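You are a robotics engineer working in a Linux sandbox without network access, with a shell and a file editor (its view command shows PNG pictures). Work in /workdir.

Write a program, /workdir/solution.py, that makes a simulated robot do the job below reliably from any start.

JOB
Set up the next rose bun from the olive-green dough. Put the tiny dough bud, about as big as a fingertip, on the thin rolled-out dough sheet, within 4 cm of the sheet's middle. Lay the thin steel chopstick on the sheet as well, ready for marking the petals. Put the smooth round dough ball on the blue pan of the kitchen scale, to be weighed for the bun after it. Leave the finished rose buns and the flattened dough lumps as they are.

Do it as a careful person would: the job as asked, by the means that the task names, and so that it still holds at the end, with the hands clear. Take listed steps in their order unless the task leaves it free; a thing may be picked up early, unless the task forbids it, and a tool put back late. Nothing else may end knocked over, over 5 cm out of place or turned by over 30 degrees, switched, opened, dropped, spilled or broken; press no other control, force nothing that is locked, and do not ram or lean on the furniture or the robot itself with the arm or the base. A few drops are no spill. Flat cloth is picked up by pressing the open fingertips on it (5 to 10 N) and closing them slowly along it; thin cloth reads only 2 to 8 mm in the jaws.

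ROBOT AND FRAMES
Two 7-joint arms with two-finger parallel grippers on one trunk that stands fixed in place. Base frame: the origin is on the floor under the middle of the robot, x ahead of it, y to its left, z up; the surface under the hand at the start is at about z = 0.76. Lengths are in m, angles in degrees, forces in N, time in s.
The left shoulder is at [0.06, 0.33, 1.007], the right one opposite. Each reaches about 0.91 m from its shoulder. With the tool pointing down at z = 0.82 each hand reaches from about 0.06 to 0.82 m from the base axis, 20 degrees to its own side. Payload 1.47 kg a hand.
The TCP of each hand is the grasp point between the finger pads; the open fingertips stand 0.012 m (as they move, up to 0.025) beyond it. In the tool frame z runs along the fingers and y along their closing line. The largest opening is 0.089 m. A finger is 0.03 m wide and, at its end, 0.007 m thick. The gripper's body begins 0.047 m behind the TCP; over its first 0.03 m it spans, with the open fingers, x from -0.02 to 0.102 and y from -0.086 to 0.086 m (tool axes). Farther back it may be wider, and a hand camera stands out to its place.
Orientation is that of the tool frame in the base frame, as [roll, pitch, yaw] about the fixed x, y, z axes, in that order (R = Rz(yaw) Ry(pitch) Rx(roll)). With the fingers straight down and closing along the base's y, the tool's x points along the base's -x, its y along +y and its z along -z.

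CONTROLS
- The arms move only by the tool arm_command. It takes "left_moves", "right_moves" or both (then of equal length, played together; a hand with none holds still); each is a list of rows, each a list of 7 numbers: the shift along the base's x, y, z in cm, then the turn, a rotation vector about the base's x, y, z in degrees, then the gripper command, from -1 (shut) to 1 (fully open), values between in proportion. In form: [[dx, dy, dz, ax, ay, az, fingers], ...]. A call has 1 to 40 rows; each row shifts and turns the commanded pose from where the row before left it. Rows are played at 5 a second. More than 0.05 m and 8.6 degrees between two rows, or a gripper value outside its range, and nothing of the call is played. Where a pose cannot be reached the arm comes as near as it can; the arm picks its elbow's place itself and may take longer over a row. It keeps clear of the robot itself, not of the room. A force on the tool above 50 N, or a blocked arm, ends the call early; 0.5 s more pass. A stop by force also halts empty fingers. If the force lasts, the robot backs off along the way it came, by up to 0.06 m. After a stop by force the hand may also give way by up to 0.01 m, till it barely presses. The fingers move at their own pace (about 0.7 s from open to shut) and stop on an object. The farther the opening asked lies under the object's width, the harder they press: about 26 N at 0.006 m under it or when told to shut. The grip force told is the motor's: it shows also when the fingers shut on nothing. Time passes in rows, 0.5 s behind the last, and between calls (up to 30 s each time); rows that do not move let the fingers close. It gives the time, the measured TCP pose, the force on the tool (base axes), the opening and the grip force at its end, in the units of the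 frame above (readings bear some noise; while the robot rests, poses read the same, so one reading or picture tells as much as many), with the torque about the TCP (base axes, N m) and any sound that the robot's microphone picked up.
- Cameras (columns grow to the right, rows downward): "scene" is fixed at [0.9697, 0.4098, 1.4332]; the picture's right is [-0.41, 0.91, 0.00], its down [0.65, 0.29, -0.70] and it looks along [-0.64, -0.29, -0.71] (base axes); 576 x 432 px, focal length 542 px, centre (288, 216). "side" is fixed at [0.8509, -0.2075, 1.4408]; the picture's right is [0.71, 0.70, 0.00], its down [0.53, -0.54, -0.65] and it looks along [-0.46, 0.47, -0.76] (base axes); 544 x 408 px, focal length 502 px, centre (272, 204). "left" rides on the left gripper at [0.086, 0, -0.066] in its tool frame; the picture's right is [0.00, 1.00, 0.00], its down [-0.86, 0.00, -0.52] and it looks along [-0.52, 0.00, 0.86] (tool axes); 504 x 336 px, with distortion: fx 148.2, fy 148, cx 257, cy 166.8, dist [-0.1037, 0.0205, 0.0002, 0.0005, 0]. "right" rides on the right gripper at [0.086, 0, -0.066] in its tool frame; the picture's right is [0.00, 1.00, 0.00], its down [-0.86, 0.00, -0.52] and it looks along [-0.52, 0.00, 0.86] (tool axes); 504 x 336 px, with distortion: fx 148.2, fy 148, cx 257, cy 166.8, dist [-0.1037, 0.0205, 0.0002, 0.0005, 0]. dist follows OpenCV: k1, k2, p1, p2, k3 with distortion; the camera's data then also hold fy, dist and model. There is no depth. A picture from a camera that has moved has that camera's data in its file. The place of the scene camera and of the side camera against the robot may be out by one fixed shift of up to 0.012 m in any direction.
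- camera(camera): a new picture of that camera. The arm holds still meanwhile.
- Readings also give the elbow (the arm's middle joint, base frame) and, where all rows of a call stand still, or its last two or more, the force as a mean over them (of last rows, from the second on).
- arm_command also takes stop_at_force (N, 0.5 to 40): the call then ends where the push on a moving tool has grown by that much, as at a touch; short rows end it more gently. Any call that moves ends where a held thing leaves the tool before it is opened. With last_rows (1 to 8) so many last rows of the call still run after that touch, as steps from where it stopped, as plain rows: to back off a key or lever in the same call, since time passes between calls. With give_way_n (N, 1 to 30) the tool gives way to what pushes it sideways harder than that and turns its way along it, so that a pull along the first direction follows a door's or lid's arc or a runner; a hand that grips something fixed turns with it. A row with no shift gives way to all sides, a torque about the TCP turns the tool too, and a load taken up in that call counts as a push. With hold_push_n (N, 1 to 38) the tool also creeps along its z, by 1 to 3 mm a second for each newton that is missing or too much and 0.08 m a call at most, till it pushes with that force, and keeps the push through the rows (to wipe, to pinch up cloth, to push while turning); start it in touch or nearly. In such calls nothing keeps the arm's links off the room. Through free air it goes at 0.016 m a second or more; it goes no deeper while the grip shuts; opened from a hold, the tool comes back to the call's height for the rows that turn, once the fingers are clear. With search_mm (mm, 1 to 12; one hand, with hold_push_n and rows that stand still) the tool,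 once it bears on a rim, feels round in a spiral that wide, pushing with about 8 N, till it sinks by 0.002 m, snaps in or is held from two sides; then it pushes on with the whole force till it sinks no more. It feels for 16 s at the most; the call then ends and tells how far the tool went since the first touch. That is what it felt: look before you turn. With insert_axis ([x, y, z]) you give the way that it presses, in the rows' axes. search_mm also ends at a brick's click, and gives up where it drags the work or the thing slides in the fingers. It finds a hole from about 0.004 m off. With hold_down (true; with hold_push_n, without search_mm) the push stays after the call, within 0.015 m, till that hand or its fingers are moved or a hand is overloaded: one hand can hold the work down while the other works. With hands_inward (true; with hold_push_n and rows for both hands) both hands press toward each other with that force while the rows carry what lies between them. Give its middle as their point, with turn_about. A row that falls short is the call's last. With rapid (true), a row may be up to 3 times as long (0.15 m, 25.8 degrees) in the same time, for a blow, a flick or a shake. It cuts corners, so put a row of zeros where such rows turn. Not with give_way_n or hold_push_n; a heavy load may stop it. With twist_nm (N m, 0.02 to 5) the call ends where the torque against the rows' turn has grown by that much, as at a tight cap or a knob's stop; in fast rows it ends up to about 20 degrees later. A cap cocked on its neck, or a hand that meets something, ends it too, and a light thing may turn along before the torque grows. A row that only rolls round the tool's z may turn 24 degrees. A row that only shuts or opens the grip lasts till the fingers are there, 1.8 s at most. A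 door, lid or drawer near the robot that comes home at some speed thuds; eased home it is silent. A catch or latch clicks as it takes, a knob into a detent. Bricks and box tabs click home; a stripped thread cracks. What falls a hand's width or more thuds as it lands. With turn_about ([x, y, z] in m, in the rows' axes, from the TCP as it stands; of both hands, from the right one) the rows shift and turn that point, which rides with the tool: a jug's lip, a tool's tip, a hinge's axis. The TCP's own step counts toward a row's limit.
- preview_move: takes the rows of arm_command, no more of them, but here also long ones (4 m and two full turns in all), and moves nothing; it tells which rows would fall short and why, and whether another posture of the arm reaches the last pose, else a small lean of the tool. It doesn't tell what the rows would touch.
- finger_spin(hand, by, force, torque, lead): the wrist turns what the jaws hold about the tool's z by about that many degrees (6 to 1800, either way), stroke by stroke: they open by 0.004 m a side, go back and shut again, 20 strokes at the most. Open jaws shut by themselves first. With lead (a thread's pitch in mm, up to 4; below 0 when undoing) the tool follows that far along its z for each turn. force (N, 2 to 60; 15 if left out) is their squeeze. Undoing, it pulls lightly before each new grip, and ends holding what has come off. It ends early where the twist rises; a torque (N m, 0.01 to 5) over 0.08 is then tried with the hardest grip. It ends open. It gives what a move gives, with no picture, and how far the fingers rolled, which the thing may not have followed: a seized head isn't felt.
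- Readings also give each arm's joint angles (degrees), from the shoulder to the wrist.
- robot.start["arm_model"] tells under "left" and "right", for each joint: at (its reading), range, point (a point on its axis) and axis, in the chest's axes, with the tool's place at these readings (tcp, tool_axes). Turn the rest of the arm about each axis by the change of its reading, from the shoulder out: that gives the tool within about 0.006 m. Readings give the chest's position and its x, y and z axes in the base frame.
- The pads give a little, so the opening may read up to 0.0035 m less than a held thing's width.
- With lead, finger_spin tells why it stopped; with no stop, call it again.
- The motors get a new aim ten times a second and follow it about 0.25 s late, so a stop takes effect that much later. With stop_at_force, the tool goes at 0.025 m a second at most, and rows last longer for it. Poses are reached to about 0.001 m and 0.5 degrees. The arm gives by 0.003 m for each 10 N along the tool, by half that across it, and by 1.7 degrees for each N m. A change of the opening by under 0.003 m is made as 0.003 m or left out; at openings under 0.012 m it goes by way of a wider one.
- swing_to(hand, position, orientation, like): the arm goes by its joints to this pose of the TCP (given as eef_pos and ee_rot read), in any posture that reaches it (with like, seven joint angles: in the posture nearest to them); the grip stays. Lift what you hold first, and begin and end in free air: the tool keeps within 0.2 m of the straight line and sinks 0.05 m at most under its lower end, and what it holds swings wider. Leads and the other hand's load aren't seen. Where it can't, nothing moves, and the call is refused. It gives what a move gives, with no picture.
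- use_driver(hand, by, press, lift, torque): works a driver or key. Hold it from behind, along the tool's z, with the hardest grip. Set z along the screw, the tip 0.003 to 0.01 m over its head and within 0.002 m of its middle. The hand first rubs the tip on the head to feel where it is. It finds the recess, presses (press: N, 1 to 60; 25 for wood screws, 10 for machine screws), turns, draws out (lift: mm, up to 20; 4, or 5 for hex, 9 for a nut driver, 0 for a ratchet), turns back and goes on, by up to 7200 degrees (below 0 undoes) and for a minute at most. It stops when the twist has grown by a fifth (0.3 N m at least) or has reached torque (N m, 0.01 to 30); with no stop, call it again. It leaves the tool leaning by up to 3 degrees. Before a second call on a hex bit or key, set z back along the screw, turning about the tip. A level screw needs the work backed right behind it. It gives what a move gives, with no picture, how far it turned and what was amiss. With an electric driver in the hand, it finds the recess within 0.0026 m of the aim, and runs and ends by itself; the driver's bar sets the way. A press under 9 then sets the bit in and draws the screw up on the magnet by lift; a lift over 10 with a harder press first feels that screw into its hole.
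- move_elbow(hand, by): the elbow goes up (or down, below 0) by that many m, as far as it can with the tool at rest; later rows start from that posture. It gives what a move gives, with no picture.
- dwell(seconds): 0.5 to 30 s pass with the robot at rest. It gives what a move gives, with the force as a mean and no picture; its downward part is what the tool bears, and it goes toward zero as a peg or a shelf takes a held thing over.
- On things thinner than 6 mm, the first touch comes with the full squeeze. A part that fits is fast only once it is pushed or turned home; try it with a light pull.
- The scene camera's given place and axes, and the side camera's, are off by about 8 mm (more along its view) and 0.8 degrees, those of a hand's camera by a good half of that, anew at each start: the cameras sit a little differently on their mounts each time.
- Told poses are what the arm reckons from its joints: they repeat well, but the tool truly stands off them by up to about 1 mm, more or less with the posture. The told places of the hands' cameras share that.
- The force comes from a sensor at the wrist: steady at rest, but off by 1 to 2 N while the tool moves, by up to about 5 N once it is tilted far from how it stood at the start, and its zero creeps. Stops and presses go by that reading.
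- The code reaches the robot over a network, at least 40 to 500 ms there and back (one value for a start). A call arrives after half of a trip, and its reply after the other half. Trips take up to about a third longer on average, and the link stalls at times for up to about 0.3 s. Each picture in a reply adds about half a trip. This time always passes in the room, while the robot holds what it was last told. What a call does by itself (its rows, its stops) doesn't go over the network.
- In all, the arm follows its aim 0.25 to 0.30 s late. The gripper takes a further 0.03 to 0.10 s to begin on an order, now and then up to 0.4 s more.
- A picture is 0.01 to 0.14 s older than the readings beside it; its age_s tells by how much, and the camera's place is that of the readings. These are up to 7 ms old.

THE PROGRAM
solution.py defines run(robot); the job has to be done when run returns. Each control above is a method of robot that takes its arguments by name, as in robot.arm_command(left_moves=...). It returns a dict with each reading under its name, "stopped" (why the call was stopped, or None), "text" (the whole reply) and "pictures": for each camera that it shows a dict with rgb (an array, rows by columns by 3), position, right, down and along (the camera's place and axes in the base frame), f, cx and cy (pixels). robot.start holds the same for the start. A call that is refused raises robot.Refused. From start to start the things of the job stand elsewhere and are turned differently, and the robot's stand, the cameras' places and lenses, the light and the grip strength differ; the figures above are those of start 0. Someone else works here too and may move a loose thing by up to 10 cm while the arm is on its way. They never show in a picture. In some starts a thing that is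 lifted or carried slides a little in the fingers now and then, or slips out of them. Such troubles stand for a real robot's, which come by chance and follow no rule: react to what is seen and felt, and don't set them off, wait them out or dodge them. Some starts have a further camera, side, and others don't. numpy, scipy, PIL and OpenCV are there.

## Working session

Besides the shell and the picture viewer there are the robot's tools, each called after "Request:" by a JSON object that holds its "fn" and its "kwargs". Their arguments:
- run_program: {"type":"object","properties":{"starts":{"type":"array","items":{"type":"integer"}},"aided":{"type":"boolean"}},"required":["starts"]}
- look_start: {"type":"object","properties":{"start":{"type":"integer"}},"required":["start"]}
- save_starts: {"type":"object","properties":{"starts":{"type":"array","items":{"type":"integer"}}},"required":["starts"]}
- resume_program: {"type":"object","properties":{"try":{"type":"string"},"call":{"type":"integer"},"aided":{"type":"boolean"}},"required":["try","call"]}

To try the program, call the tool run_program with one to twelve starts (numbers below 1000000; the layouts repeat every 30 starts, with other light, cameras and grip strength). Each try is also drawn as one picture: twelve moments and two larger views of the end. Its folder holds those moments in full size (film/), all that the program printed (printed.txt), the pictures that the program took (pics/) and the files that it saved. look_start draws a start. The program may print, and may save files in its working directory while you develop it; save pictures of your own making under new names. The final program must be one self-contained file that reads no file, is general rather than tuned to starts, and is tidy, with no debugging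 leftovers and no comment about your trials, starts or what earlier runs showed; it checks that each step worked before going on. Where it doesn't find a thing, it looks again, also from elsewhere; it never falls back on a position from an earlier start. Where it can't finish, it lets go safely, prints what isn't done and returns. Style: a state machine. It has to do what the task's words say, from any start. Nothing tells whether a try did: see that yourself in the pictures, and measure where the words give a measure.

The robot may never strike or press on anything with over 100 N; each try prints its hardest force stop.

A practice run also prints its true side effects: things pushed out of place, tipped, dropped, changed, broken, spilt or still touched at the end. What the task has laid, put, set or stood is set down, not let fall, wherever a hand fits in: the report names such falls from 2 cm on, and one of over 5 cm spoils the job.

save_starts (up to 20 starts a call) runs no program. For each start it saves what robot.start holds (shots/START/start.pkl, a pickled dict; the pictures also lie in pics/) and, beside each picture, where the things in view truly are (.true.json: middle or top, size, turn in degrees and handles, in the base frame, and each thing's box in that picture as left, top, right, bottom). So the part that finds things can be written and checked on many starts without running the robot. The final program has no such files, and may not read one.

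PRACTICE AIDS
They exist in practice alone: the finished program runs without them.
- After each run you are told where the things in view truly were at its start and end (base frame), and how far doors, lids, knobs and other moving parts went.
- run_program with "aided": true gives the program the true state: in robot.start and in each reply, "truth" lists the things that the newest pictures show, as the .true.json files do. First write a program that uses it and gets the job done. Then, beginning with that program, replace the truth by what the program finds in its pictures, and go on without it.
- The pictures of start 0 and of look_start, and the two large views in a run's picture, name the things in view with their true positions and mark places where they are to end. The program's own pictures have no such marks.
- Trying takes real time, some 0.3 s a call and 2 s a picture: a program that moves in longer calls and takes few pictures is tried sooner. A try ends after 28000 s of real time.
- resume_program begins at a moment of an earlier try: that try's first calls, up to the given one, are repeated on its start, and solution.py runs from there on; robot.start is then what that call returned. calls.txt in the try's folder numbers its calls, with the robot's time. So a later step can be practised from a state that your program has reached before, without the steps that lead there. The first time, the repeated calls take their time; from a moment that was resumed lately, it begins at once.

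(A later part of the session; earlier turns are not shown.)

Request:
{"fn": "run_program", "kwargs": {"starts": [3,7,12,20], "aided": true}}

```text
start 3: the program ran to its end; ended at 188 s after 121 calls; force stops 0; side effects: none; picture: runs/004_start3/film.png
truly, at the start (base frame, m): dough bud middle [0.34, 0.08, 0.765]; dough sheet middle [0.431, 0.178, 0.761], its own corners [[0.382, 0.229, 0.761], [0.394, 0.119, 0.761], [0.499, 0.152, 0.761], [0.467, 0.241, 0.761]], 100% lying open; steel chopstick middle [0.603, 0.011, 0.763], turned 90.0 degrees; dough ball middle [0.54, 0.1, 0.774]; scale's pan top [0.447, -0.033, 0.795], turned -89.0 degrees; kitchen scale middle [0.42, -0.037, 0.777], turned -90.0 degrees; scale's TARE key middle [0.357, -0.061, 0.781], slid to -0.0 (shut 0.0, open 0.002); scale's ON key middle [0.359, -0.086, 0.781], slid to -0.0 (shut 0.0, open 0.002); fresh rose bun middle [0.476, 0.422, 0.771]; fresh rose bun middle [0.49, 0.348, 0.771]; dough crumb middle [0.577, -0.114, 0.762], turned -90.0 degrees; fresh rose bun middle [0.415, 0.352, 0.77]; fresh rose bun middle [0.395, 0.424, 0.771]; paper liner middle [0.475, 0.418, 0.76], its own corners [[0.447, 0.447, 0.76], [0.445, 0.388, 0.76], [0.504, 0.389, 0.76], [0.504, 0.447, 0.76]], 100% lying open; fresh rose bun middle [0.551, 0.349, 0.772]; paper liner middle [0.493, 0.347, 0.76], its own corners [[0.463, 0.376, 0.76], [0.465, 0.318, 0.76], [0.522, 0.318, 0.761], [0.521, 0.375, 0.76]], 100% lying open
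truly, at the end (base frame, m): dough bud middle [0.405, 0.188, 0.768]; dough sheet middle [0.431, 0.178, 0.761], its own corners [[0.382, 0.229, 0.761], [0.394, 0.119, 0.761], [0.499, 0.152, 0.761], [0.467, 0.241, 0.761]], 100% lying open; steel chopstick middle [0.604, 0.01, 0.763], turned 91.0 degrees; dough ball middle [0.54, 0.1, 0.774]; scale's pan top [0.447, -0.033, 0.795], turned -89.0 degrees; fresh rose bun middle [0.573, 0.187, 0.772]; paper liner middle [0.573, 0.19, 0.76], its own corners [[0.543, 0.22, 0.76], [0.544, 0.161, 0.76], [0.602, 0.161, 0.76], [0.602, 0.219, 0.76]], 100% lying open; fresh rose bun middle [0.585, 0.273, 0.773]; paper liner middle [0.581, 0.271, 0.76], its own corners [[0.551, 0.301, 0.76], [0.552, 0.242, 0.76], [0.61, 0.242, 0.76], [0.609, 0.3, 0.76]], 100% lying open; kitchen scale middle [0.42, -0.037, 0.777], turned -90.0 degrees; dough piece middle [0.671, 0.18, 0.766]; dough piece middle [0.679, 0.117, 0.768]; dough piece middle [0.651, 0.236, 0.766]; fresh rose bun middle [0.49, 0.348, 0.771]; dough piece middle [0.687, 0.042, 0.769]; fresh rose bun middle [0.551, 0.349, 0.772]
truly, parts that move: scale's TARE key slides from 0 (shut) to 2 (open) mm: -0 at the start, -0 to -0 on the way, -0 at the end; scale's ON key slides from 0 (shut) to 2 (open) mm: -0 at the start, -0 to -0 on the way, -0 at the end

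start 7: the program ran to its end; ended at 197 s after 141 calls; force stops 0; side effects: none; picture: runs/004_start7/film.png
truly, at the start (base frame, m): dough bud middle [0.39, 0.08, 0.765]; dough sheet middle [0.481, 0.178, 0.761], its own corners [[0.432, 0.229, 0.761], [0.444, 0.119, 0.761], [0.549, 0.152, 0.761], [0.517, 0.241, 0.761]], 100% lying open; steel chopstick middle [0.571, 0.211, 0.763], turned -88.0 degrees; dough ball middle [0.59, 0.1, 0.774]; scale's pan top [0.497, -0.033, 0.795], turned -89.0 degrees; kitchen scale middle [0.47, -0.037, 0.777], turned -90.0 degrees; fresh rose bun middle [0.445, 0.424, 0.771]; scale's TARE key middle [0.407, -0.061, 0.781], slid to -0.0 (shut 0.0, open 0.002); fresh rose bun middle [0.526, 0.422, 0.771]; fresh rose bun middle [0.465, 0.352, 0.77]; scale's ON key middle [0.409, -0.086, 0.781], slid to -0.0 (shut 0.0, open 0.002); fresh rose bun middle [0.54, 0.348, 0.771]; paper liner middle [0.448, 0.422, 0.76], its own corners [[0.418, 0.452, 0.76], [0.419, 0.394, 0.76], [0.477, 0.393, 0.76], [0.476, 0.451, 0.76]], 100% lying open; paper liner middle [0.525, 0.418, 0.76], its own corners [[0.497, 0.447, 0.76], [0.495, 0.388, 0.76], [0.554, 0.389, 0.76], [0.554, 0.447, 0.76]], 100% lying open; paper liner middle [0.461, 0.356, 0.76], its own corners [[0.432, 0.385, 0.76], [0.432, 0.327, 0.76], [0.49, 0.328, 0.76], [0.491, 0.386, 0.76]], 100% lying open; paper liner middle [0.543, 0.347, 0.76], its own corners [[0.513, 0.376, 0.76], [0.515, 0.318, 0.76], [0.572, 0.318, 0.761], [0.571, 0.375, 0.76]], 100% lying open
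truly, at the end (base frame, m): dough bud middle [0.39, 0.08, 0.765]; dough sheet middle [0.481, 0.178, 0.761], its own corners [[0.432, 0.229, 0.761], [0.444, 0.119, 0.761], [0.549, 0.152, 0.761], [0.517, 0.241, 0.761]], 100% lying open; steel chopstick middle [0.571, 0.211, 0.763], turned -88.0 degrees; dough ball middle [0.59, 0.1, 0.774]; scale's pan top [0.497, -0.033, 0.795], turned -89.0 degrees; fresh rose bun middle [0.623, 0.187, 0.772]; paper liner middle [0.623, 0.19, 0.76], its own corners [[0.593, 0.22, 0.76], [0.594, 0.161, 0.76], [0.652, 0.161, 0.76], [0.652, 0.219, 0.76]], 100% lying open; kitchen scale middle [0.47, -0.037, 0.777], turned -90.0 degrees; fresh rose bun middle [0.635, 0.273, 0.773]; paper liner middle [0.631, 0.271, 0.76], its own corners [[0.601, 0.301, 0.76], [0.602, 0.242, 0.76], [0.66, 0.242, 0.76], [0.659, 0.3, 0.76]], 100% lying open; dough piece middle [0.729, 0.117, 0.768]; dough piece middle [0.721, 0.18, 0.766]; dough piece middle [0.701, 0.236, 0.766]; dough piece middle [0.737, 0.042, 0.769]; fresh rose bun middle [0.54, 0.348, 0.771]; scale's TARE key middle [0.407, -0.061, 0.781], slid to -0.0 (shut 0.0, open 0.002)
truly, parts that move: scale's TARE key slides from 0 (shut) to 2 (open) mm: -0 at the start, -0 to -0 on the way, -0 at the end; scale's ON key slides from 0 (shut) to 2 (open) mm: -0 at the start, -0 to -0 on the way, -0 at the end

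start 12: the program ran to its end; ended at 153 s after 113 calls; force stops 0; side effects: none; picture: runs/004_start12/film.png
truly, at the start (base frame, m): dough bud middle [0.44, 0.08, 0.765]; dough sheet middle [0.531, 0.178, 0.761], its own corners [[0.482, 0.229, 0.761], [0.494, 0.119, 0.761], [0.599, 0.152, 0.761], [0.567, 0.241, 0.761]], 100% lying open; steel chopstick middle [0.7, 0.017, 0.763], turned -97.0 degrees; dough ball middle [0.64, 0.1, 0.774]; scale's pan top [0.547, -0.033, 0.795], turned -89.0 degrees; scale's TARE key middle [0.457, -0.061, 0.781], slid to -0.0 (shut 0.0, open 0.002); scale's ON key middle [0.459, -0.086, 0.781], slid to -0.0 (shut 0.0, open 0.002); kitchen scale middle [0.52, -0.037, 0.777], turned -90.0 degrees; fresh rose bun middle [0.515, 0.352, 0.77]; paper liner middle [0.511, 0.356, 0.76], its own corners [[0.482, 0.385, 0.76], [0.482, 0.327, 0.76], [0.54, 0.328, 0.76], [0.541, 0.386, 0.76]], 100% lying open; fresh rose bun middle [0.495, 0.424, 0.771]; paper liner middle [0.498, 0.422, 0.76], its own corners [[0.468, 0.452, 0.76], [0.469, 0.394, 0.76], [0.527, 0.393, 0.76], [0.526, 0.451, 0.76]], 100% lying open; fresh rose bun middle [0.59, 0.348, 0.771]; fresh rose bun middle [0.576, 0.422, 0.771]; paper liner middle [0.593, 0.347, 0.76], its own corners [[0.563, 0.376, 0.76], [0.565, 0.318, 0.76], [0.622, 0.318, 0.761], [0.621, 0.375, 0.76]], 100% lying open; paper liner middle [0.575, 0.418, 0.76], its own corners [[0.547, 0.447, 0.76], [0.545, 0.388, 0.76], [0.604, 0.389, 0.76], [0.604, 0.447, 0.76]], 100% lying open
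truly, at the end (base frame, m): dough bud middle [0.513, 0.178, 0.768]; dough sheet middle [0.531, 0.178, 0.761], its own corners [[0.482, 0.229, 0.761], [0.494, 0.119, 0.761], [0.599, 0.152, 0.761], [0.567, 0.241, 0.761]], 100% lying open; steel chopstick middle [0.706, 0.016, 0.763], turned -100.0 degrees; dough ball middle [0.642, 0.107, 0.771]; scale's pan top [0.547, -0.033, 0.795], turned -89.0 degrees; fresh rose bun middle [0.673, 0.187, 0.772]; paper liner middle [0.673, 0.19, 0.76], its own corners [[0.643, 0.22, 0.76], [0.644, 0.161, 0.76], [0.702, 0.161, 0.76], [0.702, 0.219, 0.76]], 100% lying open; kitchen scale middle [0.52, -0.037, 0.777], turned -90.0 degrees; fresh rose bun middle [0.685, 0.273, 0.773]; paper liner middle [0.681, 0.271, 0.76], its own corners [[0.651, 0.301, 0.76], [0.652, 0.242, 0.76], [0.71, 0.242, 0.76], [0.709, 0.3, 0.76]], 100% lying open; dough piece middle [0.779, 0.117, 0.768]; dough piece middle [0.771, 0.18, 0.766]; dough piece middle [0.751, 0.236, 0.766]; dough piece middle [0.787, 0.042, 0.769]; scale's TARE key middle [0.457, -0.061, 0.781], slid to -0.0 (shut 0.0, open 0.002); fresh rose bun middle [0.59, 0.348, 0.771]
truly, parts that move: scale's TARE key slides from 0 (shut) to 2 (open) mm: -0 at the start, -0 to -0 on the way, -0 at the end; scale's ON key slides from 0 (shut) to 2 (open) mm: -0 at the start, -0 to -0 on the way, -0 at the end

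start 20: the program ran to its end; ended at 130 s after 100 calls; force stops 0; side effects: none; picture: runs/004_start20/film.png
truly, at the start (base frame, m): dough bud middle [0.39, 0.08, 0.765]; dough sheet middle [0.481, 0.178, 0.761], its own corners [[0.432, 0.229, 0.761], [0.444, 0.119, 0.761], [0.549, 0.152, 0.761], [0.517, 0.241, 0.761]], 100% lying open; steel chopstick middle [0.593, -0.01, 0.763], turned 90.0 degrees; dough ball middle [0.59, 0.1, 0.774]; scale's pan top [0.497, -0.033, 0.795], turned -89.0 degrees; kitchen scale middle [0.47, -0.037, 0.777], turned -90.0 degrees; scale's ON key middle [0.409, -0.086, 0.781], slid to -0.0 (shut 0.0, open 0.002); scale's TARE key middle [0.407, -0.061, 0.781], slid to -0.0 (shut 0.0, open 0.002); dough crumb middle [0.627, -0.114, 0.762], turned -90.0 degrees; fresh rose bun middle [0.465, 0.352, 0.77]; paper liner middle [0.747, -0.097, 0.764], its own corners [[0.71, -0.06, 0.764], [0.711, -0.134, 0.764], [0.783, -0.133, 0.764], [0.783, -0.061, 0.764]], 100% lying open; paper liner middle [0.461, 0.356, 0.76], its own corners [[0.432, 0.385, 0.76], [0.432, 0.327, 0.76], [0.49, 0.328, 0.76], [0.491, 0.386, 0.76]], 100% lying open; paper liner middle [0.749, -0.1, 0.764], its own corners [[0.71, -0.061, 0.764], [0.709, -0.141, 0.764], [0.788, -0.14, 0.764], [0.788, -0.061, 0.764]], 100% lying open; jar lid middle [0.752, -0.1, 0.775], turned -90.0 degrees; paper liner middle [0.755, -0.1, 0.765], its own corners [[0.726, -0.071, 0.765], [0.726, -0.129, 0.765], [0.785, -0.13, 0.765], [0.785, -0.071, 0.765]], 100% lying open; paper liner middle [0.761, -0.102, 0.765], its own corners [[0.732, -0.074, 0.765], [0.732, -0.131, 0.765], [0.79, -0.131, 0.765], [0.791, -0.073, 0.765]], 100% lying open
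truly, at the end (base frame, m): dough bud middle [0.466, 0.167, 0.769]; dough sheet middle [0.481, 0.178, 0.761], its own corners [[0.432, 0.229, 0.761], [0.445, 0.117, 0.761], [0.549, 0.152, 0.761], [0.517, 0.241, 0.761]], 100% lying open; steel chopstick middle [0.593, -0.011, 0.763], turned 90.0 degrees; dough ball middle [0.497, -0.033, 0.809]; scale's pan top [0.497, -0.033, 0.795], turned -89.0 degrees; fresh rose bun middle [0.623, 0.187, 0.772]; paper liner middle [0.623, 0.19, 0.76], its own corners [[0.593, 0.22, 0.76], [0.594, 0.161, 0.76], [0.652, 0.161, 0.76], [0.652, 0.219, 0.76]], 100% lying open; kitchen scale middle [0.47, -0.037, 0.777], turned -90.0 degrees; fresh rose bun middle [0.635, 0.273, 0.773]; paper liner middle [0.631, 0.271, 0.76], its own corners [[0.601, 0.301, 0.76], [0.602, 0.242, 0.76], [0.66, 0.242, 0.76], [0.659, 0.3, 0.76]], 100% lying open; dough piece middle [0.729, 0.117, 0.768]; dough piece middle [0.721, 0.18, 0.766]; dough piece middle [0.701, 0.236, 0.766]; dough piece middle [0.737, 0.042, 0.769]; scale's TARE key middle [0.407, -0.061, 0.781], slid to -0.0 (shut 0.0, open 0.002); fresh rose bun middle [0.54, 0.348, 0.771]
truly, parts that move: scale's ON key slides from 0 (shut) to 2 (open) mm: -0 at the start, -0 to -0 on the way, -0 at the end; scale's TARE key slides from 0 (shut) to 2 (open) mm: -0 at the start, -0 to -0 on the way, -0 at the end
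```

```bash
cd /workdir; cat > dev/tr.py <<'E'
import sys,re
L=open(sys.argv[1]+'/trace.txt').read().split('\n')
a,b=int(sys.argv[2]),int(sys.argv[3])
for i,l in enumerate(L[a:b],a):
    l=re.sub(r'\[-?1[78][09]\.\d, -?0\.\d, (-?[\d.]+)\]',r'y\1',l); l=re.sub(r'\| t [\d.]+','|',l)
    l=l.replace('stopped in row','STOP').replace('(left hand): the force on the tool changed by as much as was asked; the c','force')
    print(i,l[:230])
E
python3 dev/tr.py runs/004_start3 11 75
```

```text
11 grip 0.03 | [0.4292, 0.1027, 0.8603] y179.9 F [0.0, 0.2, 0.3] w 0.0299 g 0.1 j7 162.0  
12 grip 0.03 | [0.4292, 0.1027, 0.8603] y179.9 F [0.0, 0.2, 0.1] w 0.0299 g 0.0 j7 162.0  
13 move [0.34 0.08 0.87] | [0.3407, 0.0805, 0.87] y179.9 F [0.1, 0.1, 0.2] w 0.0299 g 0.0 j7 171.3  
14 pic bud87
15 move [0.34  0.08  0.815] | [0.3407, 0.0803, 0.8155] y179.9 F [-0.2, 0.2, 0.3] w 0.0299 g 0.0 j7 170.0  
16 pic bud81
17 move [0.34  0.08  0.791] | [0.3406, 0.0805, 0.7915] y179.9 F [-0.1, 0.2, 0.3] w 0.0299 g 0.0 j7 169.6  
18 move [0.34 0.08 0.78] | [0.3406, 0.0807, 0.7852] y179.9 F [-0.1, 0.3, 0.6] w 0.0299 g 0.1 j7 169.4 STOP 5 force 
19 move [0.34   0.08   0.7867] | [0.3403, 0.0792, 0.7865] y179.9 F [-0.1, 0.1, 0.2] w 0.0299 g 0.0 j7 169.7  
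20 grip 0.018 | [0.3403, 0.0793, 0.7865] y179.9 F [0.0, 0.2, 0.1] w 0.018 g 0.1 j7 169.7  
21 grip 0.015 | [0.3403, 0.0793, 0.7865] y179.9 F [-0.1, 0.2, 0.2] w 0.0147 g 0.1 j7 169.7  
22 grip 0.012 | [0.3403, 0.0793, 0.7865] y179.9 F [0.0, 0.1, 0.2] w 0.0099 g 0.3 j7 169.7  
23    TRUTH dough bud [0.34, 0.08, 0.766] -> [0.34, 0.08, 0.781] None
24 move [0.34   0.08   0.8022] | [0.34, 0.0798, 0.8019] y179.9 F [0.0, 0.1, 0.0] w 0.0099 g 0.1 j7 170.1  
25 pic budlift
26    TRUTH dough bud [0.34, 0.08, 0.781] -> [0.413, 0.178, 0.781] None
27 move [0.413  0.178  0.8022] | [0.4122, 0.1777, 0.8018] y179.9 F [-0.1, 0.2, 0.2] w 0.0099 g 0.2 j7 152.9  
28 pic budover
29    TRUTH dough bud [0.413, 0.178, 0.781] -> [0.413, 0.178, 0.768] None
30 move [0.413  0.178  0.7882] | [0.4126, 0.1776, 0.7885] y179.9 F [-0.1, 0.1, 0.3] w 0.0099 g 0.3 j7 152.5  
31 grip 0.016 | [0.4126, 0.1776, 0.7885] y179.9 F [-0.1, 0.2, 0.2] w 0.0161 g 0.0 j7 152.5  
32    TRUTH dough bud [0.412, 0.179, 0.768] -> [0.411, 0.184, 0.768] None
33 grip 0.026 | [0.4126, 0.1776, 0.7885] y179.9 F [-0.1, 0.1, 0.2] w 0.026 g 0.0 j7 152.5  
34    TRUTH dough bud [0.411, 0.184, 0.768] -> [0.405, 0.188, 0.768] None
35 move [0.413  0.178  0.8182] | [0.4127, 0.1775, 0.8186] y179.9 F [0.1, -0.1, -0.2] w 0.026 g 0.1 j7 153.5  
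36 pic budput1
37 move [0.463  0.178  0.8682] | [0.4631, 0.1777, 0.8683] y179.9 F [0.0, 0.2, 0.0] w 0.026 g 0.0 j7 154.6  
38 pic budput2
39 bud {'name': 'dough bud', 'centre': [0.405, 0.188, 0.768], 'corners': [[0.412, 0.185, 0.768], [0.407, 0.196, 0.767], [0.398, 0.191, 0.766], [0.402, 0.181, 0.769]], 'top_z': 0.774}
40 grip 0.018 | [0.463, 0.1778, 0.8682] y179.9 F [0.0, 0.2, -0.1] w 0.018 g 0.0 j7 154.6  
41 move [0.623 0.011 0.88 ] | [0.6097, 0.024, 0.879] y-179.9 F [0.2, 0.4, -0.2] w 0.018 g 0.2 j7 175.5  ['left hand out of reach, approached as far as the arm can: row 8 (row 8: joint 7 at its end (1 is at the shoulder); short by 0.0
42 pic stick_y0
43 move [0.603 0.011 0.88 ] | [0.6094, 0.024, 0.8793] y-179.9 F [0.1, 0.2, 0.1] w 0.018 g 0.0 j7 175.5  ['left hand out of reach, approached as far as the arm can: row 1 (row 1: joint 7 at its end (1 is at the shoulder); short by 0.0
44 pic stick88
45 move [0.603 0.011 0.83 ] | [0.6095, 0.0241, 0.8295] y-179.9 F [0.1, 0.2, 0.1] w 0.018 g 0.0 j7 174.8  
46 pic stick83
47 move [0.603 0.011 0.791] | [0.6093, 0.0242, 0.7917] y-179.9 F [0.1, 0.4, 0.5] w 0.018 g 0.1 j7 174.6 STOP 10 (left hand): the force on the tool changed by as much as was asked; the  
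48 move [0.603 0.011 0.78 ] | [0.6094, 0.0238, 0.7917] y-179.0 F [0.0, 0.8, 1.5] w 0.018 g 0.0 j7 175.5  ['left hand out of reach, approached as far as the arm can: row 1 (row 1: joint 7 at its end (1 is at the shoulder); short by 0.
49 move [0.603  0.011  0.7924] | [0.6085, 0.0241, 0.8033] y-179.1 F [0.1, 0.4, 0.0] w 0.018 g 0.1 j7 175.5  
50 pic stickdown
51 grip 0.0 | [0.6087, 0.024, 0.8035] y-179.1 F [0.1, 0.4, -0.1] w 0.0 g 17.8 j7 175.5  
52 move [0.603  0.011  0.8367] | [0.6087, 0.0238, 0.8303] y-179.1 F [0.0, 0.3, -0.1] w 0.0 g 17.6 j7 175.6  ['left hand out of reach, approached as far as the arm can: row 4 (row 4: joint 7 at its end (1 is at the shoulder); short by
53 pic sticklift
54 move [0.603 0.011 0.87 ] | [0.6071, 0.0222, 0.8545] y-179.6 F [0.1, 0.2, -0.1] w 0.0 g 17.8 j7 175.6  ['left hand out of reach, approached as far as the arm can: row 2 (row 2: joint 7 at its end (1 is at the shoulder); short by 0.
55 grip 0.018 | [0.6073, 0.0223, 0.8545] y-179.6 F [0.1, 0.2, -0.2] w 0.018 g 0.1 j7 175.6  
56 move [0.624 0.01  0.88 ] | [0.6291, 0.0208, 0.8642] y90.3 F [-0.1, 0.4, -0.1] w 0.018 g 0.0 j7 87.7  
57 pic stick_y0
58 move [0.604 0.01  0.88 ] | [0.6066, 0.0223, 0.8641] y-179.9 F [0.0, 0.4, -0.3] w 0.018 g 0.0 j7 175.1  
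59 pic stick88
60 move [0.604 0.01  0.83 ] | [0.6066, 0.0223, 0.8641] y-179.9 F [0.1, 0.3, -0.2] w 0.018 g 0.1 j7 175.1  ['left hand out of reach, approached as far as the arm can: row 1 (row 1: joint 7 at its end (1 is at the shoulder); short by 0
61 pic stick83
62 move [0.604 0.01  0.791] | [0.6068, 0.0219, 0.8251] y180.0 F [0.0, 0.4, 0.0] w 0.018 g 0.0 j7 174.7  
63 move [0.604 0.01  0.78 ] | [0.6068, 0.022, 0.8143] y180.0 F [0.0, 0.3, -0.1] w 0.018 g 0.0 j7 174.7  
64 move [0.604 0.01  0.815] | [0.6068, 0.0224, 0.8496] y-179.9 F [0.1, 0.4, -0.2] w 0.018 g 0.0 j7 174.9  
65 pic stickdown
66 grip 0.0 | [0.6067, 0.0222, 0.8494] y-179.9 F [0.2, 0.4, -0.1] w 0.0 g 17.9 j7 174.9  
67 move [0.604  0.01   0.8593] | [0.6053, 0.021, 0.8846] y-179.9 F [-0.1, 0.3, -0.1] w 0.0 g 18.2 j7 175.3  ['left hand out of reach, approached as far as the arm can: row 5 (row 5: joint 7 at its end (1 is at the shoulder); short by
68 pic sticklift
69 move [0.604 0.01  0.87 ] | [0.6053, 0.0212, 0.8953] y-179.9 F [0.0, 0.4, -0.2] w 0.0 g 18.0 j7 175.5  
70 grip 0.018 | [0.6054, 0.0213, 0.8952] y179.8 F [-0.1, 0.4, -0.2] w 0.018 g 0.1 j7 175.3  
71 move [0.624 0.01  0.88 ] | [0.6261, 0.0215, 0.9048] y89.0 F [-0.2, 0.3, 0.0] w 0.018 g 0.1 j7 86.7  
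72 pic stick_y0
73 move [0.604 0.01  0.88 ] | [0.6057, 0.0211, 0.9053] y179.3 F [-0.1, 0.3, -0.1] w 0.018 g 0.0 j7 175.1  
74 pic stick88
```

```bash
cd /workdir; python3 - <<'E'
import pickle
for s in range(0,40):
    d=pickle.load(open(f'shots/{s}/start.pkl','rb'))
    print(s,[round(x) for x in d['left_joint angles']],[round(x,2) for x in d['left_elbow']],[round(x) for x in d['right_joint angles']])
E
python3 dev/tr.py runs/004_start7 0 6;  python3 dev/tr.py runs/004_start7 12 20 | cut -c1-330;  grep -n "TRUTH" runs/004_start{7,12,20}/trace.txt | cut -c10-120
```

```text
0 [86, -42, -75, 112, -40, 83, -159] [0.1, 0.52, 1.23] [25, 6, 14, 95, -2, 79, -141]
1 [-49, -28, 34, 129, 16, 76, 158] [0.02, 0.23, 1.29] [28, -1, 5, 107, 0, 74, -147]
2 [-58, -36, 45, 128, 25, 80, 157] [0.02, 0.19, 1.27] [24, 3, 12, 103, -1, 74, -143]
3 [-79, -29, 56, 119, 24, 79, 149] [0.08, 0.21, 1.28] [22, 4, 15, 107, -1, 69, -143]
4 [60, -34, -33, 124, -18, 86, -148] [0.02, 0.45, 1.27] [28, -1, 5, 110, 0, 71, -147]
5 [-57, -27, 44, 128, 20, 73, 158] [0.04, 0.22, 1.29] [23, 4, 14, 104, -1, 72, -143]
6 [76, -42, -43, 124, -27, 90, -138] [0.05, 0.5, 1.25] [38, -6, 4, 106, 0, 80, -138]
7 [-21, -10, 10, 119, 2, 70, 168] [0.07, 0.32, 1.31] [27, 8, 13, 99, -2, 73, -140]
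8 [-43, -6, 32, 120, 4, 65, 168] [0.09, 0.32, 1.3] [26, -4, 4, 115, 0, 70, -150]
9 [-53, -29, 42, 126, 20, 77, 160] [0.02, 0.22, 1.28] [8, 6, 22, 103, -2, 72, -149]
10 [-88, -22, 58, 118, 19, 75, 142] [0.1, 0.24, 1.29] [36, -10, 4, 114, 1, 77, -141]
11 [64, -37, -50, 130, -28, 77, -153] [0.03, 0.48, 1.26] [24, 6, 14, 109, -1, 65, -142]
12 [76, -48, -52, 125, -35, 89, -144] [0.05, 0.53, 1.23] [28, -1, 5, 109, 0, 72, -147]
13 [54, -25, -41, 126, -17, 74, -160] [0.04, 0.42, 1.29] [11, 4, 19, 110, -1, 67, -150]
14 [-87, -25, 69, 108, 24, 82, 157] [0.1, 0.22, 1.28] [26, 4, 11, 100, -1, 76, -143]
15 [-60, -22, 49, 123, 18, 73, 162] [0.05, 0.24, 1.29] [28, -2, 5, 105, 0, 76, -147]
16 [63, -51, -42, 126, -31, 96, -149] [0.0, 0.53, 1.22] [25, 5, 13, 94, -1, 80, -142]
17 [64, -39, -44, 123, -26, 88, -151] [0.03, 0.48, 1.26] [19, 12, 20, 93, -4, 75, -141]
18 [-58, -35, 46, 128, 25, 79, 158] [0.02, 0.19, 1.27] [37, -12, 1, 115, 0, 77, -142]
19 [-58, -27, 42, 125, 18, 76, 157] [0.04, 0.23, 1.29] [24, 4, 12, 109, -1, 67, -143]
20 [82, -49, -44, 125, -32, 94, -134] [0.07, 0.53, 1.23] [11, 4, 18, 112, -1, 65, -150]
21 [58, -40, -33, 127, -20, 88, -148] [0.0, 0.48, 1.26] [35, -11, 4, 111, 1, 80, -141]
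22 [76, -55, -47, 126, -37, 97, -141] [0.05, 0.55, 1.21] [31, -4, 0, 108, 0, 76, -149]
23 [54, -22, -42, 125, -15, 72, -160] [0.05, 0.41, 1.29] [26, -3, 6, 115, 0, 68, -149]
24 [80, -52, -43, 126, -32, 96, -134] [0.06, 0.54, 1.22] [-2, 13, 30, 101, -7, 68, -150]
25 [69, -28, -55, 116, -23, 82, -159] [0.06, 0.45, 1.28] [26, -4, 4, 117, 0, 67, -150]
26 [73, 64, -116, 115, 55, 100, 129] [0.18, 0.1, 1.16] [34, -6, -5, 113, 0, 73, -150]
27 [-89, -21, 67, 110, 20, 79, 152] [0.11, 0.24, 1.29] [24, 4, 13, 95, -1, 80, -142]
28 [74, 64, -121, 112, 53, 106, 130] [0.17, 0.1, 1.16] [46, -16, -8, 118, -2, 78, -141]
29 [-63, -12, 42, 126, 9, 63, 154] [0.08, 0.29, 1.3] [12, 21, 27, 84, -10, 77, -140]
30 [73, -45, -47, 121, -32, 93, -146] [0.04, 0.52, 1.24] [26, 8, 14, 97, -2, 75, -140]
31 [54, -23, -42, 129, -16, 69, -159] [0.04, 0.42, 1.29] [29, 2, 5, 110, 0, 67, -145]
32 [60, -35, -33, 124, -18, 86, -148] [0.02, 0.46, 1.27] [26, -3, 5, 109, 0, 74, -149]
33 [-88, -19, 74, 106, 18, 80, 162] [0.11, 0.25, 1.29] [36, -9, 4, 111, 1, 78, -140]
34 [-50, -25, 34, 119, 14, 82, 160] [0.03, 0.25, 1.29] [28, 1, 6, 112, 0, 66, -146]
35 [-51, -11, 40, 124, 8, 64, 165] [0.08, 0.3, 1.3] [23, 10, 17, 105, -3, 66, -139]
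36 [46, -34, -25, 127, -14, 85, -154] [-0.01, 0.43, 1.28] [26, -3, 5, 112, 0, 70, -148]
37 [-48, -18, 28, 128, 9, 68, 156] [0.05, 0.28, 1.3] [21, 5, 16, 107, -1, 68, -142]
38 [-75, -16, 56, 126, 15, 64, 154] [0.09, 0.27, 1.3] [25, 7, 13, 104, -2, 70, -141]
39 [30, -23, -19, 130, -8, 72, -166] [0.01, 0.38, 1.3] [29, -6, 1, 112, 0, 74, -150]
0 move [ 0.3  -0.32  1.1 ] | [0.3001, -0.3207, 1.1002] y180.0 F [-0.4, 0.1, -0.2] w 0.0888 g 0.0 j7 -164.0  
1 move [0.509  0.0725 0.95  ] | [0.5097, 0.0724, 0.9495] y179.9 F [0.0, 0.0, -0.1] w 0.0888 g 0.0 j7 175.3  
2 pic over
3 move [0.619  0.0225 0.92  ] | [0.6073, 0.0286, 0.9229] y180.0 F [0.2, -0.2, 0.0] w 0.0888 g 0.1 j7 175.5  ['left hand out of reach, approached as far as the arm can: row 5 (row 5: joint 7 at its end (1 is at the shoulder); short b
4 pic over2
5 move [0.619  0.1525 0.92  ] | [0.6072, 0.1582, 0.9235] y-179.9 F [0.1, 0.0, 0.0] w 0.0888 g 0.1 j7 157.5  
12 grip 0.03 | [0.4672, 0.1084, 0.8639] y-179.9 F [0.4, 0.2, -0.2] w 0.03 g 0.1 j7 158.2  
13 move [0.39 0.08 0.87] | [0.3787, 0.0869, 0.8735] y-179.9 F [0.1, 0.1, 0.0] w 0.03 g 0.1 j7 164.3  
14 pic bud87
15 move [0.39  0.08  0.815] | [0.3788, 0.0867, 0.818] y-179.9 F [0.3, 0.1, -0.1] w 0.03 g 0.0 j7 164.5  
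16 pic bud81
17 move [0.39  0.08  0.791] | [0.3782, 0.0865, 0.805] y-179.9 F [0.2, 0.2, 0.2] w 0.03 g 0.1 j7 164.7  ["left hand out of reach, approached as far as the arm can: row 1 (row 1: the arm would meet the robot's body; short by 0.01 m and
18 move [0.39 0.08 0.78] | [0.3781, 0.0859, 0.7939] y-180.0 F [0.2, 0.3, -0.1] w 0.03 g 0.0 j7 164.8  
19 move [0.39   0.08   0.7954] | [0.3786, 0.0863, 0.8097] y-179.9 F [0.5, 0.1, -0.1] w 0.03 g 0.0 j7 164.8  
start12/trace.txt:24:   TRUTH dough bud [0.441, 0.081, 0.766] -> [0.44, 0.081, 0.782] None
start12/trace.txt:27:   TRUTH dough bud [0.44, 0.081, 0.781] -> [0.513, 0.179, 0.781] None
start12/trace.txt:30:   TRUTH dough bud [0.513, 0.178, 0.781] -> [0.513, 0.179, 0.768] None
start12/trace.txt:90:   TRUTH dough ball [0.64, 0.1, 0.772] -> [0.641, 0.106, 0.771] None
start12/trace.txt:108:   TRUTH dough ball [0.642, 0.113, 0.771] -> [0.641, 0.113, 0.81] None
start12/trace.txt:111:   TRUTH dough ball [0.641, 0.113, 0.81] -> [0.642, 0.107, 0.771] None
start20/trace.txt:24:   TRUTH dough bud [0.391, 0.081, 0.766] -> [0.39, 0.08, 0.781] None
start20/trace.txt:27:   TRUTH dough bud [0.39, 0.08, 0.781] -> [0.464, 0.178, 0.781] None
start20/trace.txt:30:   TRUTH dough bud [0.464, 0.178, 0.781] -> [0.464, 0.178, 0.768] None
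start20/trace.txt:33:   TRUTH dough bud [0.463, 0.177, 0.768] -> [0.465, 0.173, 0.768] None
start20/trace.txt:35:   TRUTH dough bud [0.465, 0.173, 0.768] -> [0.466, 0.167, 0.769] None
start20/trace.txt:96:   TRUTH dough ball [0.59, 0.1, 0.774] -> [0.59, 0.1, 0.817] None
start20/trace.txt:99:   TRUTH dough ball [0.59, 0.1, 0.817] -> [0.497, -0.033, 0.816] None
start20/trace.txt:102:   TRUTH dough ball [0.497, -0.033, 0.816] -> [0.497, -0.033, 0.809] None
```

```bash
cd /workdir; grep -n "body" runs/004_start*/trace.txt | cut -c1-420 | head -5; python3 - <<'E'
import pickle
for s in (7,):
  for l in pickle.load(open(f'runs/004_start{s}/log.pkl','rb'))[:8]:
    print(l['tag'],l['state']['left_joint angles'],l['state']['left_elbow'],l['state']['left_eef_pos'])
E
python3 dev/tr.py runs/004_start20 40 66 | cut -c1-260;  python3 dev/tr.py runs/004_start12 84 114 | cut -c1-260
```

```text
runs/004_start7/trace.txt:18:move [0.39  0.08  0.791] | t 26.2 [0.3782, 0.0865, 0.805] [-179.9, -0.2, -179.9] F [0.2, 0.2, 0.2] w 0.03 g 0.1 j7 164.7  ["left hand out of reach, approached as far as the arm can: row 1 (row 1: the arm would meet the robot's body; short by 0.01 m and 0.0 degrees)"]
over [-82.9, -50.8, 88.5, 103.8, 51.4, 82.4, 175.3] [0.0838, 0.0989, 1.193] [0.5097, 0.0724, 0.9495]
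over2 [-109.9, -84.5, 70.7, 73.7, 90.0, 110.2, 175.5] [0.2051, 0.0741, 1.0519] [0.6073, 0.0286, 0.9229]
over3 [-111.5, -85.5, 70.1, 89.4, 85.4, 110.0, 157.5] [0.2131, 0.0782, 1.0481] [0.6072, 0.1582, 0.9235]
cal_open [-82.8, -97.6, 70.4, 119.8, 86.9, 110.8, 158.2] [0.072, 0.033, 0.9861] [0.4671, 0.1085, 0.8639]
cal_shut [-82.8, -97.6, 70.5, 119.8, 86.9, 110.9, 158.2] [0.0729, 0.0329, 0.986] [0.4672, 0.1084, 0.8639]
bud87 [-61.9, -88.0, 72.3, 132.2, 76.4, 101.8, 164.3] [-0.034, 0.049, 1.0329] [0.3787, 0.0869, 0.8735]
bud81 [-60.3, -91.2, 80.0, 134.9, 83.8, 98.0, 164.5] [-0.04, 0.0499, 1.01] [0.3788, 0.0867, 0.818]
budlift [-60.0, -88.9, 79.7, 134.8, 81.9, 96.7, 164.7] [-0.042, 0.051, 1.022] [0.378, 0.0867, 0.8248]
40 grip 0.018 | [0.5127, 0.1782, 0.8679] y-180.0 F [0.1, 0.2, 0.2] w 0.018 g 0.1 j7 -140.3  
41 move [ 0.613 -0.01   0.88 ] | [0.613, -0.0099, 0.88] y-180.0 F [0.1, 0.3, 0.0] w 0.018 g 0.0 j7 -124.3  
42 pic stick_y0
43 move [ 0.593 -0.01   0.88 ] | [0.5922, -0.0096, 0.8794] y-89.9 F [0.1, 0.2, 0.2] w 0.018 g 0.0 j7 -34.8  
44 pic stick88
45 move [ 0.593 -0.01   0.83 ] | [0.593, -0.0098, 0.8298] y-90.0 F [0.0, 0.3, 0.3] w 0.018 g 0.1 j7 -33.1  
46 pic stick83
47 move [ 0.593 -0.01   0.791] | [0.5928, -0.0093, 0.8121] y-90.0 F [0.0, 0.3, 1.1] w 0.018 g 0.1 j7 -32.5 STOP 7 force 
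48 move [ 0.593 -0.01   0.78 ] | [0.5928, -0.0093, 0.8121] y-90.0 F [0.0, 0.4, 0.9] w 0.018 g 0.3 j7 -32.5 STOP 3 force 
49 move [ 0.593  -0.01    0.8128] | [0.593, -0.0107, 0.8132] y-90.0 F [0.3, 0.4, 0.3] w 0.018 g 0.0 j7 -32.4  
50 pic stickdown
51 grip 0.0 | [0.593, -0.0107, 0.8132] y-90.0 F [0.3, 0.3, 0.2] w 0.0 g 22.6 j7 -32.4  
52 move [ 0.593  -0.01    0.8571] | [0.5932, -0.0099, 0.8579] y-89.9 F [0.1, 0.2, 0.1] w 0.0 g 22.4 j7 -33.6  
53 pic sticklift
54 move [ 0.593 -0.01   0.87 ] | [0.5927, -0.0098, 0.8703] y-90.0 F [0.2, 0.2, 0.2] w 0.0 g 22.5 j7 -33.9  
55 grip 0.018 | [0.5927, -0.0098, 0.8704] y-90.0 F [0.2, 0.1, 0.2] w 0.018 g 0.0 j7 -33.9  
56 move [ 0.613 -0.01   0.88 ] | [0.613, -0.0103, 0.88] y-180.0 F [0.2, 0.2, 0.3] w 0.018 g 0.2 j7 -122.8  
57 pic stick_y0
58 move [ 0.593 -0.01   0.88 ] | [0.5931, -0.0101, 0.8803] y-89.9 F [0.1, 0.2, 0.1] w 0.018 g 0.1 j7 -33.6  
59 pic stick88
60 move [ 0.593 -0.01   0.83 ] | [0.5927, -0.0099, 0.8301] y-90.0 F [-0.1, 0.2, 0.2] w 0.018 g 0.1 j7 -32.4  
61 pic stick83
62 move [ 0.593 -0.01   0.791] | [0.5932, -0.0106, 0.8122] y-90.0 F [-0.2, 0.5, 0.8] w 0.018 g 0.3 j7 -31.8 STOP 7 force 
63 move [ 0.593 -0.01   0.78 ] | [0.5932, -0.0106, 0.8122] y-89.9 F [-0.2, 0.5, 0.8] w 0.018 g 0.7 j7 -31.8 STOP 3 force 
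64 move [ 0.593  -0.01    0.8129] | [0.5923, -0.0096, 0.8134] y-89.9 F [0.1, 0.2, 0.2] w 0.018 g 0.1 j7 -31.7  
65 pic stickdown
84 move [0.64 0.1  0.88] | [0.6242, 0.1188, 0.8521] y-179.2 F [0.2, -0.3, 0.2] w 0.0621 g 0.0 j7 -121.9  
85 pic ball88
86 move [0.64 0.1  0.83] | [0.6237, 0.1184, 0.8026] y-179.1 F [0.1, -0.4, 0.8] w 0.0623 g 0.3 j7 -121.3  
87 pic ball83
88 move [0.64  0.1   0.788] | [0.6244, 0.1174, 0.7893] y-179.4 F [-0.2, -1.0, 2.6] w 0.0623 g 0.6 j7 -121.4 STOP 6 force 
89    TRUTH dough ball [0.64, 0.1, 0.772] -> [0.641, 0.106, 0.771] None
90 grip 0.047 | [0.6242, 0.1172, 0.7903] y-179.1 F [-0.2, -1.8, 3.3] w 0.0481 g 1.5 j7 -121.1  
91 grip 0.044 | [0.6242, 0.1172, 0.7902] y-179.2 F [-0.2, -1.5, 3.5] w 0.0444 g 1.6 j7 -121.1  
92 grip 0.041 | [0.6245, 0.1172, 0.7901] y-179.3 F [-0.4, -1.6, 3.6] w 0.042 g 0.8 j7 -121.4  
93 grip 0.038 | [0.624, 0.1174, 0.7902] y-179.4 F [-0.2, -1.9, 3.6] w 0.0383 g 1.2 j7 -121.4  
94 move [0.64  0.1   0.832] | [0.639, 0.1011, 0.831] y-179.3 F [0.1, -0.1, 0.0] w 0.038 g 0.1 j7 -123.2  
95 pic balllift
96 move [0.64 0.1  0.87] | [0.6396, 0.1012, 0.8689] y-179.3 F [0.3, -0.3, 0.0] w 0.038 g 0.1 j7 -123.9  
97 grip 0.062 | [0.6397, 0.1013, 0.869] y-179.3 F [0.2, -0.3, 0.0] w 0.0621 g 0.1 j7 -123.9  
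98 move [0.642 0.111 0.88 ] | [0.6418, 0.1122, 0.8787] y-179.8 F [0.0, -0.4, -0.2] w 0.0621 g 0.0 j7 -125.4  
99 pic ball88
100 move [0.642 0.111 0.83 ] | [0.6415, 0.1127, 0.8285] y-179.8 F [0.2, -0.5, 0.1] w 0.0621 g 0.1 j7 -124.3  
101 pic ball83
102 move [0.642 0.111 0.788] | [0.6412, 0.1119, 0.7869] y-179.8 F [0.2, -0.6, 0.2] w 0.0621 g 0.0 j7 -123.8  
103 grip 0.047 | [0.6411, 0.1117, 0.7872] y-179.8 F [0.1, -0.8, 0.7] w 0.0473 g 0.2 j7 -123.8  
104 grip 0.044 | [0.6414, 0.1116, 0.7876] y-179.8 F [0.3, -0.8, 1.0] w 0.0432 g 1.0 j7 -123.8  
105 grip 0.041 | [0.6412, 0.1122, 0.7874] y-179.8 F [0.4, -1.3, 1.8] w 0.0409 g 1.7 j7 -123.9  
106 grip 0.038 | [0.6411, 0.1119, 0.7879] y-179.8 F [0.1, -1.2, 1.7] w 0.0371 g 1.5 j7 -123.8  
107    TRUTH dough ball [0.642, 0.113, 0.771] -> [0.641, 0.113, 0.81] None
108 move [0.642 0.111 0.832] | [0.6408, 0.1123, 0.8312] y-179.8 F [0.1, -0.2, -0.6] w 0.0368 g 0.5 j7 -124.3  
109 pic balllift
110    TRUTH dough ball [0.641, 0.113, 0.81] -> [0.642, 0.107, 0.771] None
111 move [ 0.547 -0.033  0.832] | [0.5459, -0.0319, 0.8314] y-179.8 F [0.2, -0.3, -0.1] w 0.0368 g 0.0 j7 -106.7  
112 pic ballover
113 move [ 0.547 -0.033  0.821] | [0.5462, -0.0319, 0.8198] y-179.8 F [-0.1, -0.3, 0.2] w 0.0368 g 0.0 j7 -106.5  
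```

View /workdir/runs/004_start20/film.png

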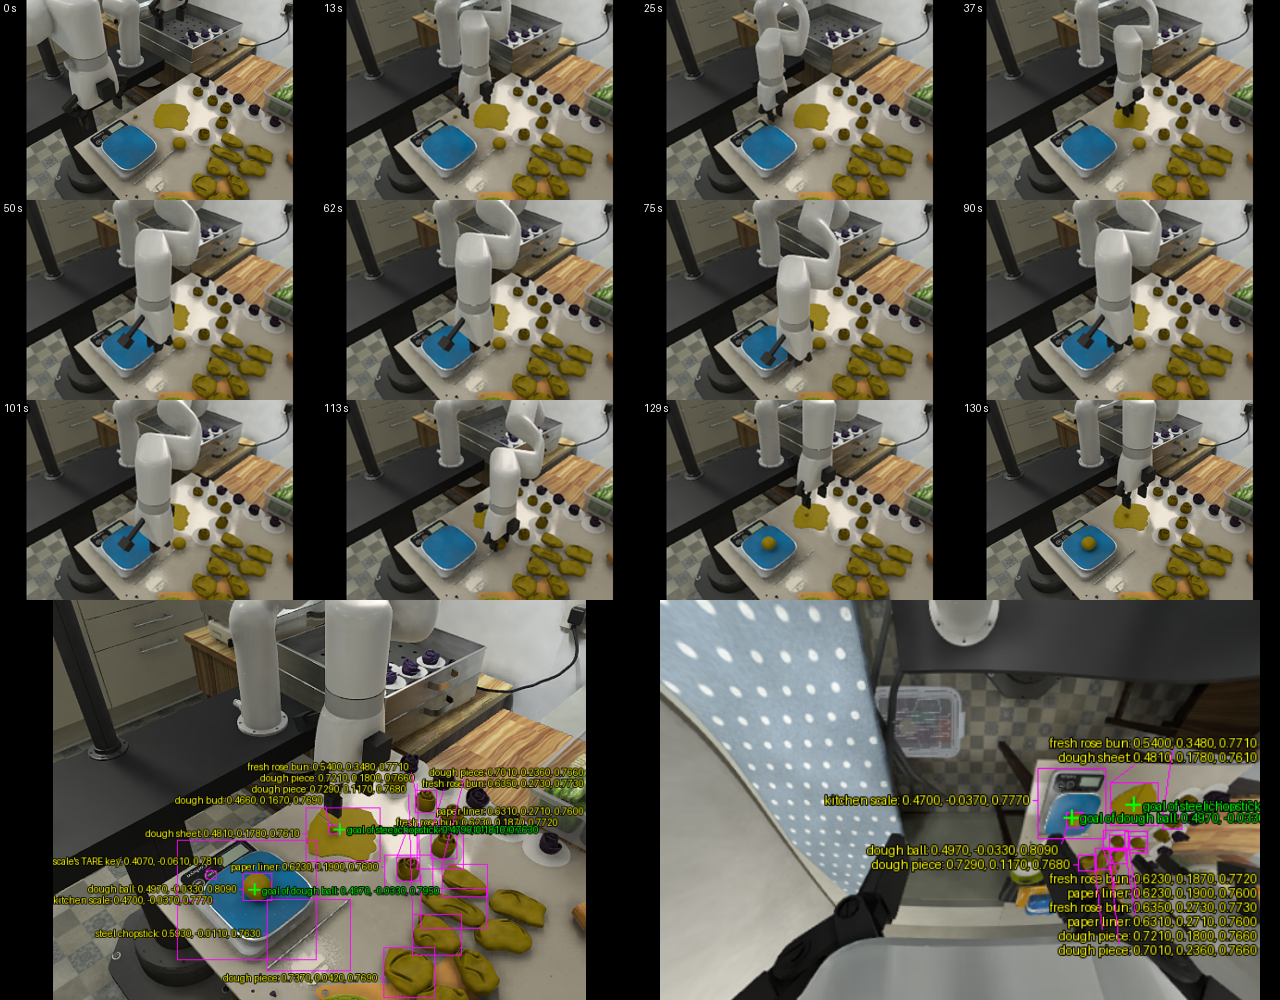

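```bash
cd /workdir; cat > dev/crop.py <<'E'
import pickle,sys,cv2,numpy as np
# usage: x0 y0 x1 y1 scale ncols run:tag[:idx] ...
x0,y0,x1,y1,sc,n=map(int,sys.argv[1:7]); ims=[]
for a in sys.argv[7:]:
    p=a.split(':'); L=[l for l in pickle.load(open('runs/'+p[0]+'/log.pkl','rb')) if l['tag']==p[1]]
    l=L[int(p[2]) if len(p)>2 else 0]
    im=cv2.resize(l['pic']['rgb'][y0:y1,x0:x1],None,fx=sc,fy=sc,interpolation=cv2.INTER_CUBIC); cv2.putText(im,a,(5,15),0,0.5,(255,0,0),1); ims.append(im)
while len(ims)%n: ims.append(ims[0]*0)
cv2.imwrite('dev/show.png',np.vstack([np.hstack(ims[i:i+n]) for i in range(0,len(ims),n)])[...,::-1])
E
python3 dev/crop.py 150 120 370 290 3 2 004_start20:cal_open 004_start20:cal_shut 004_start20:stick83 004_start20:stickdown
```

```text
(no output)
```

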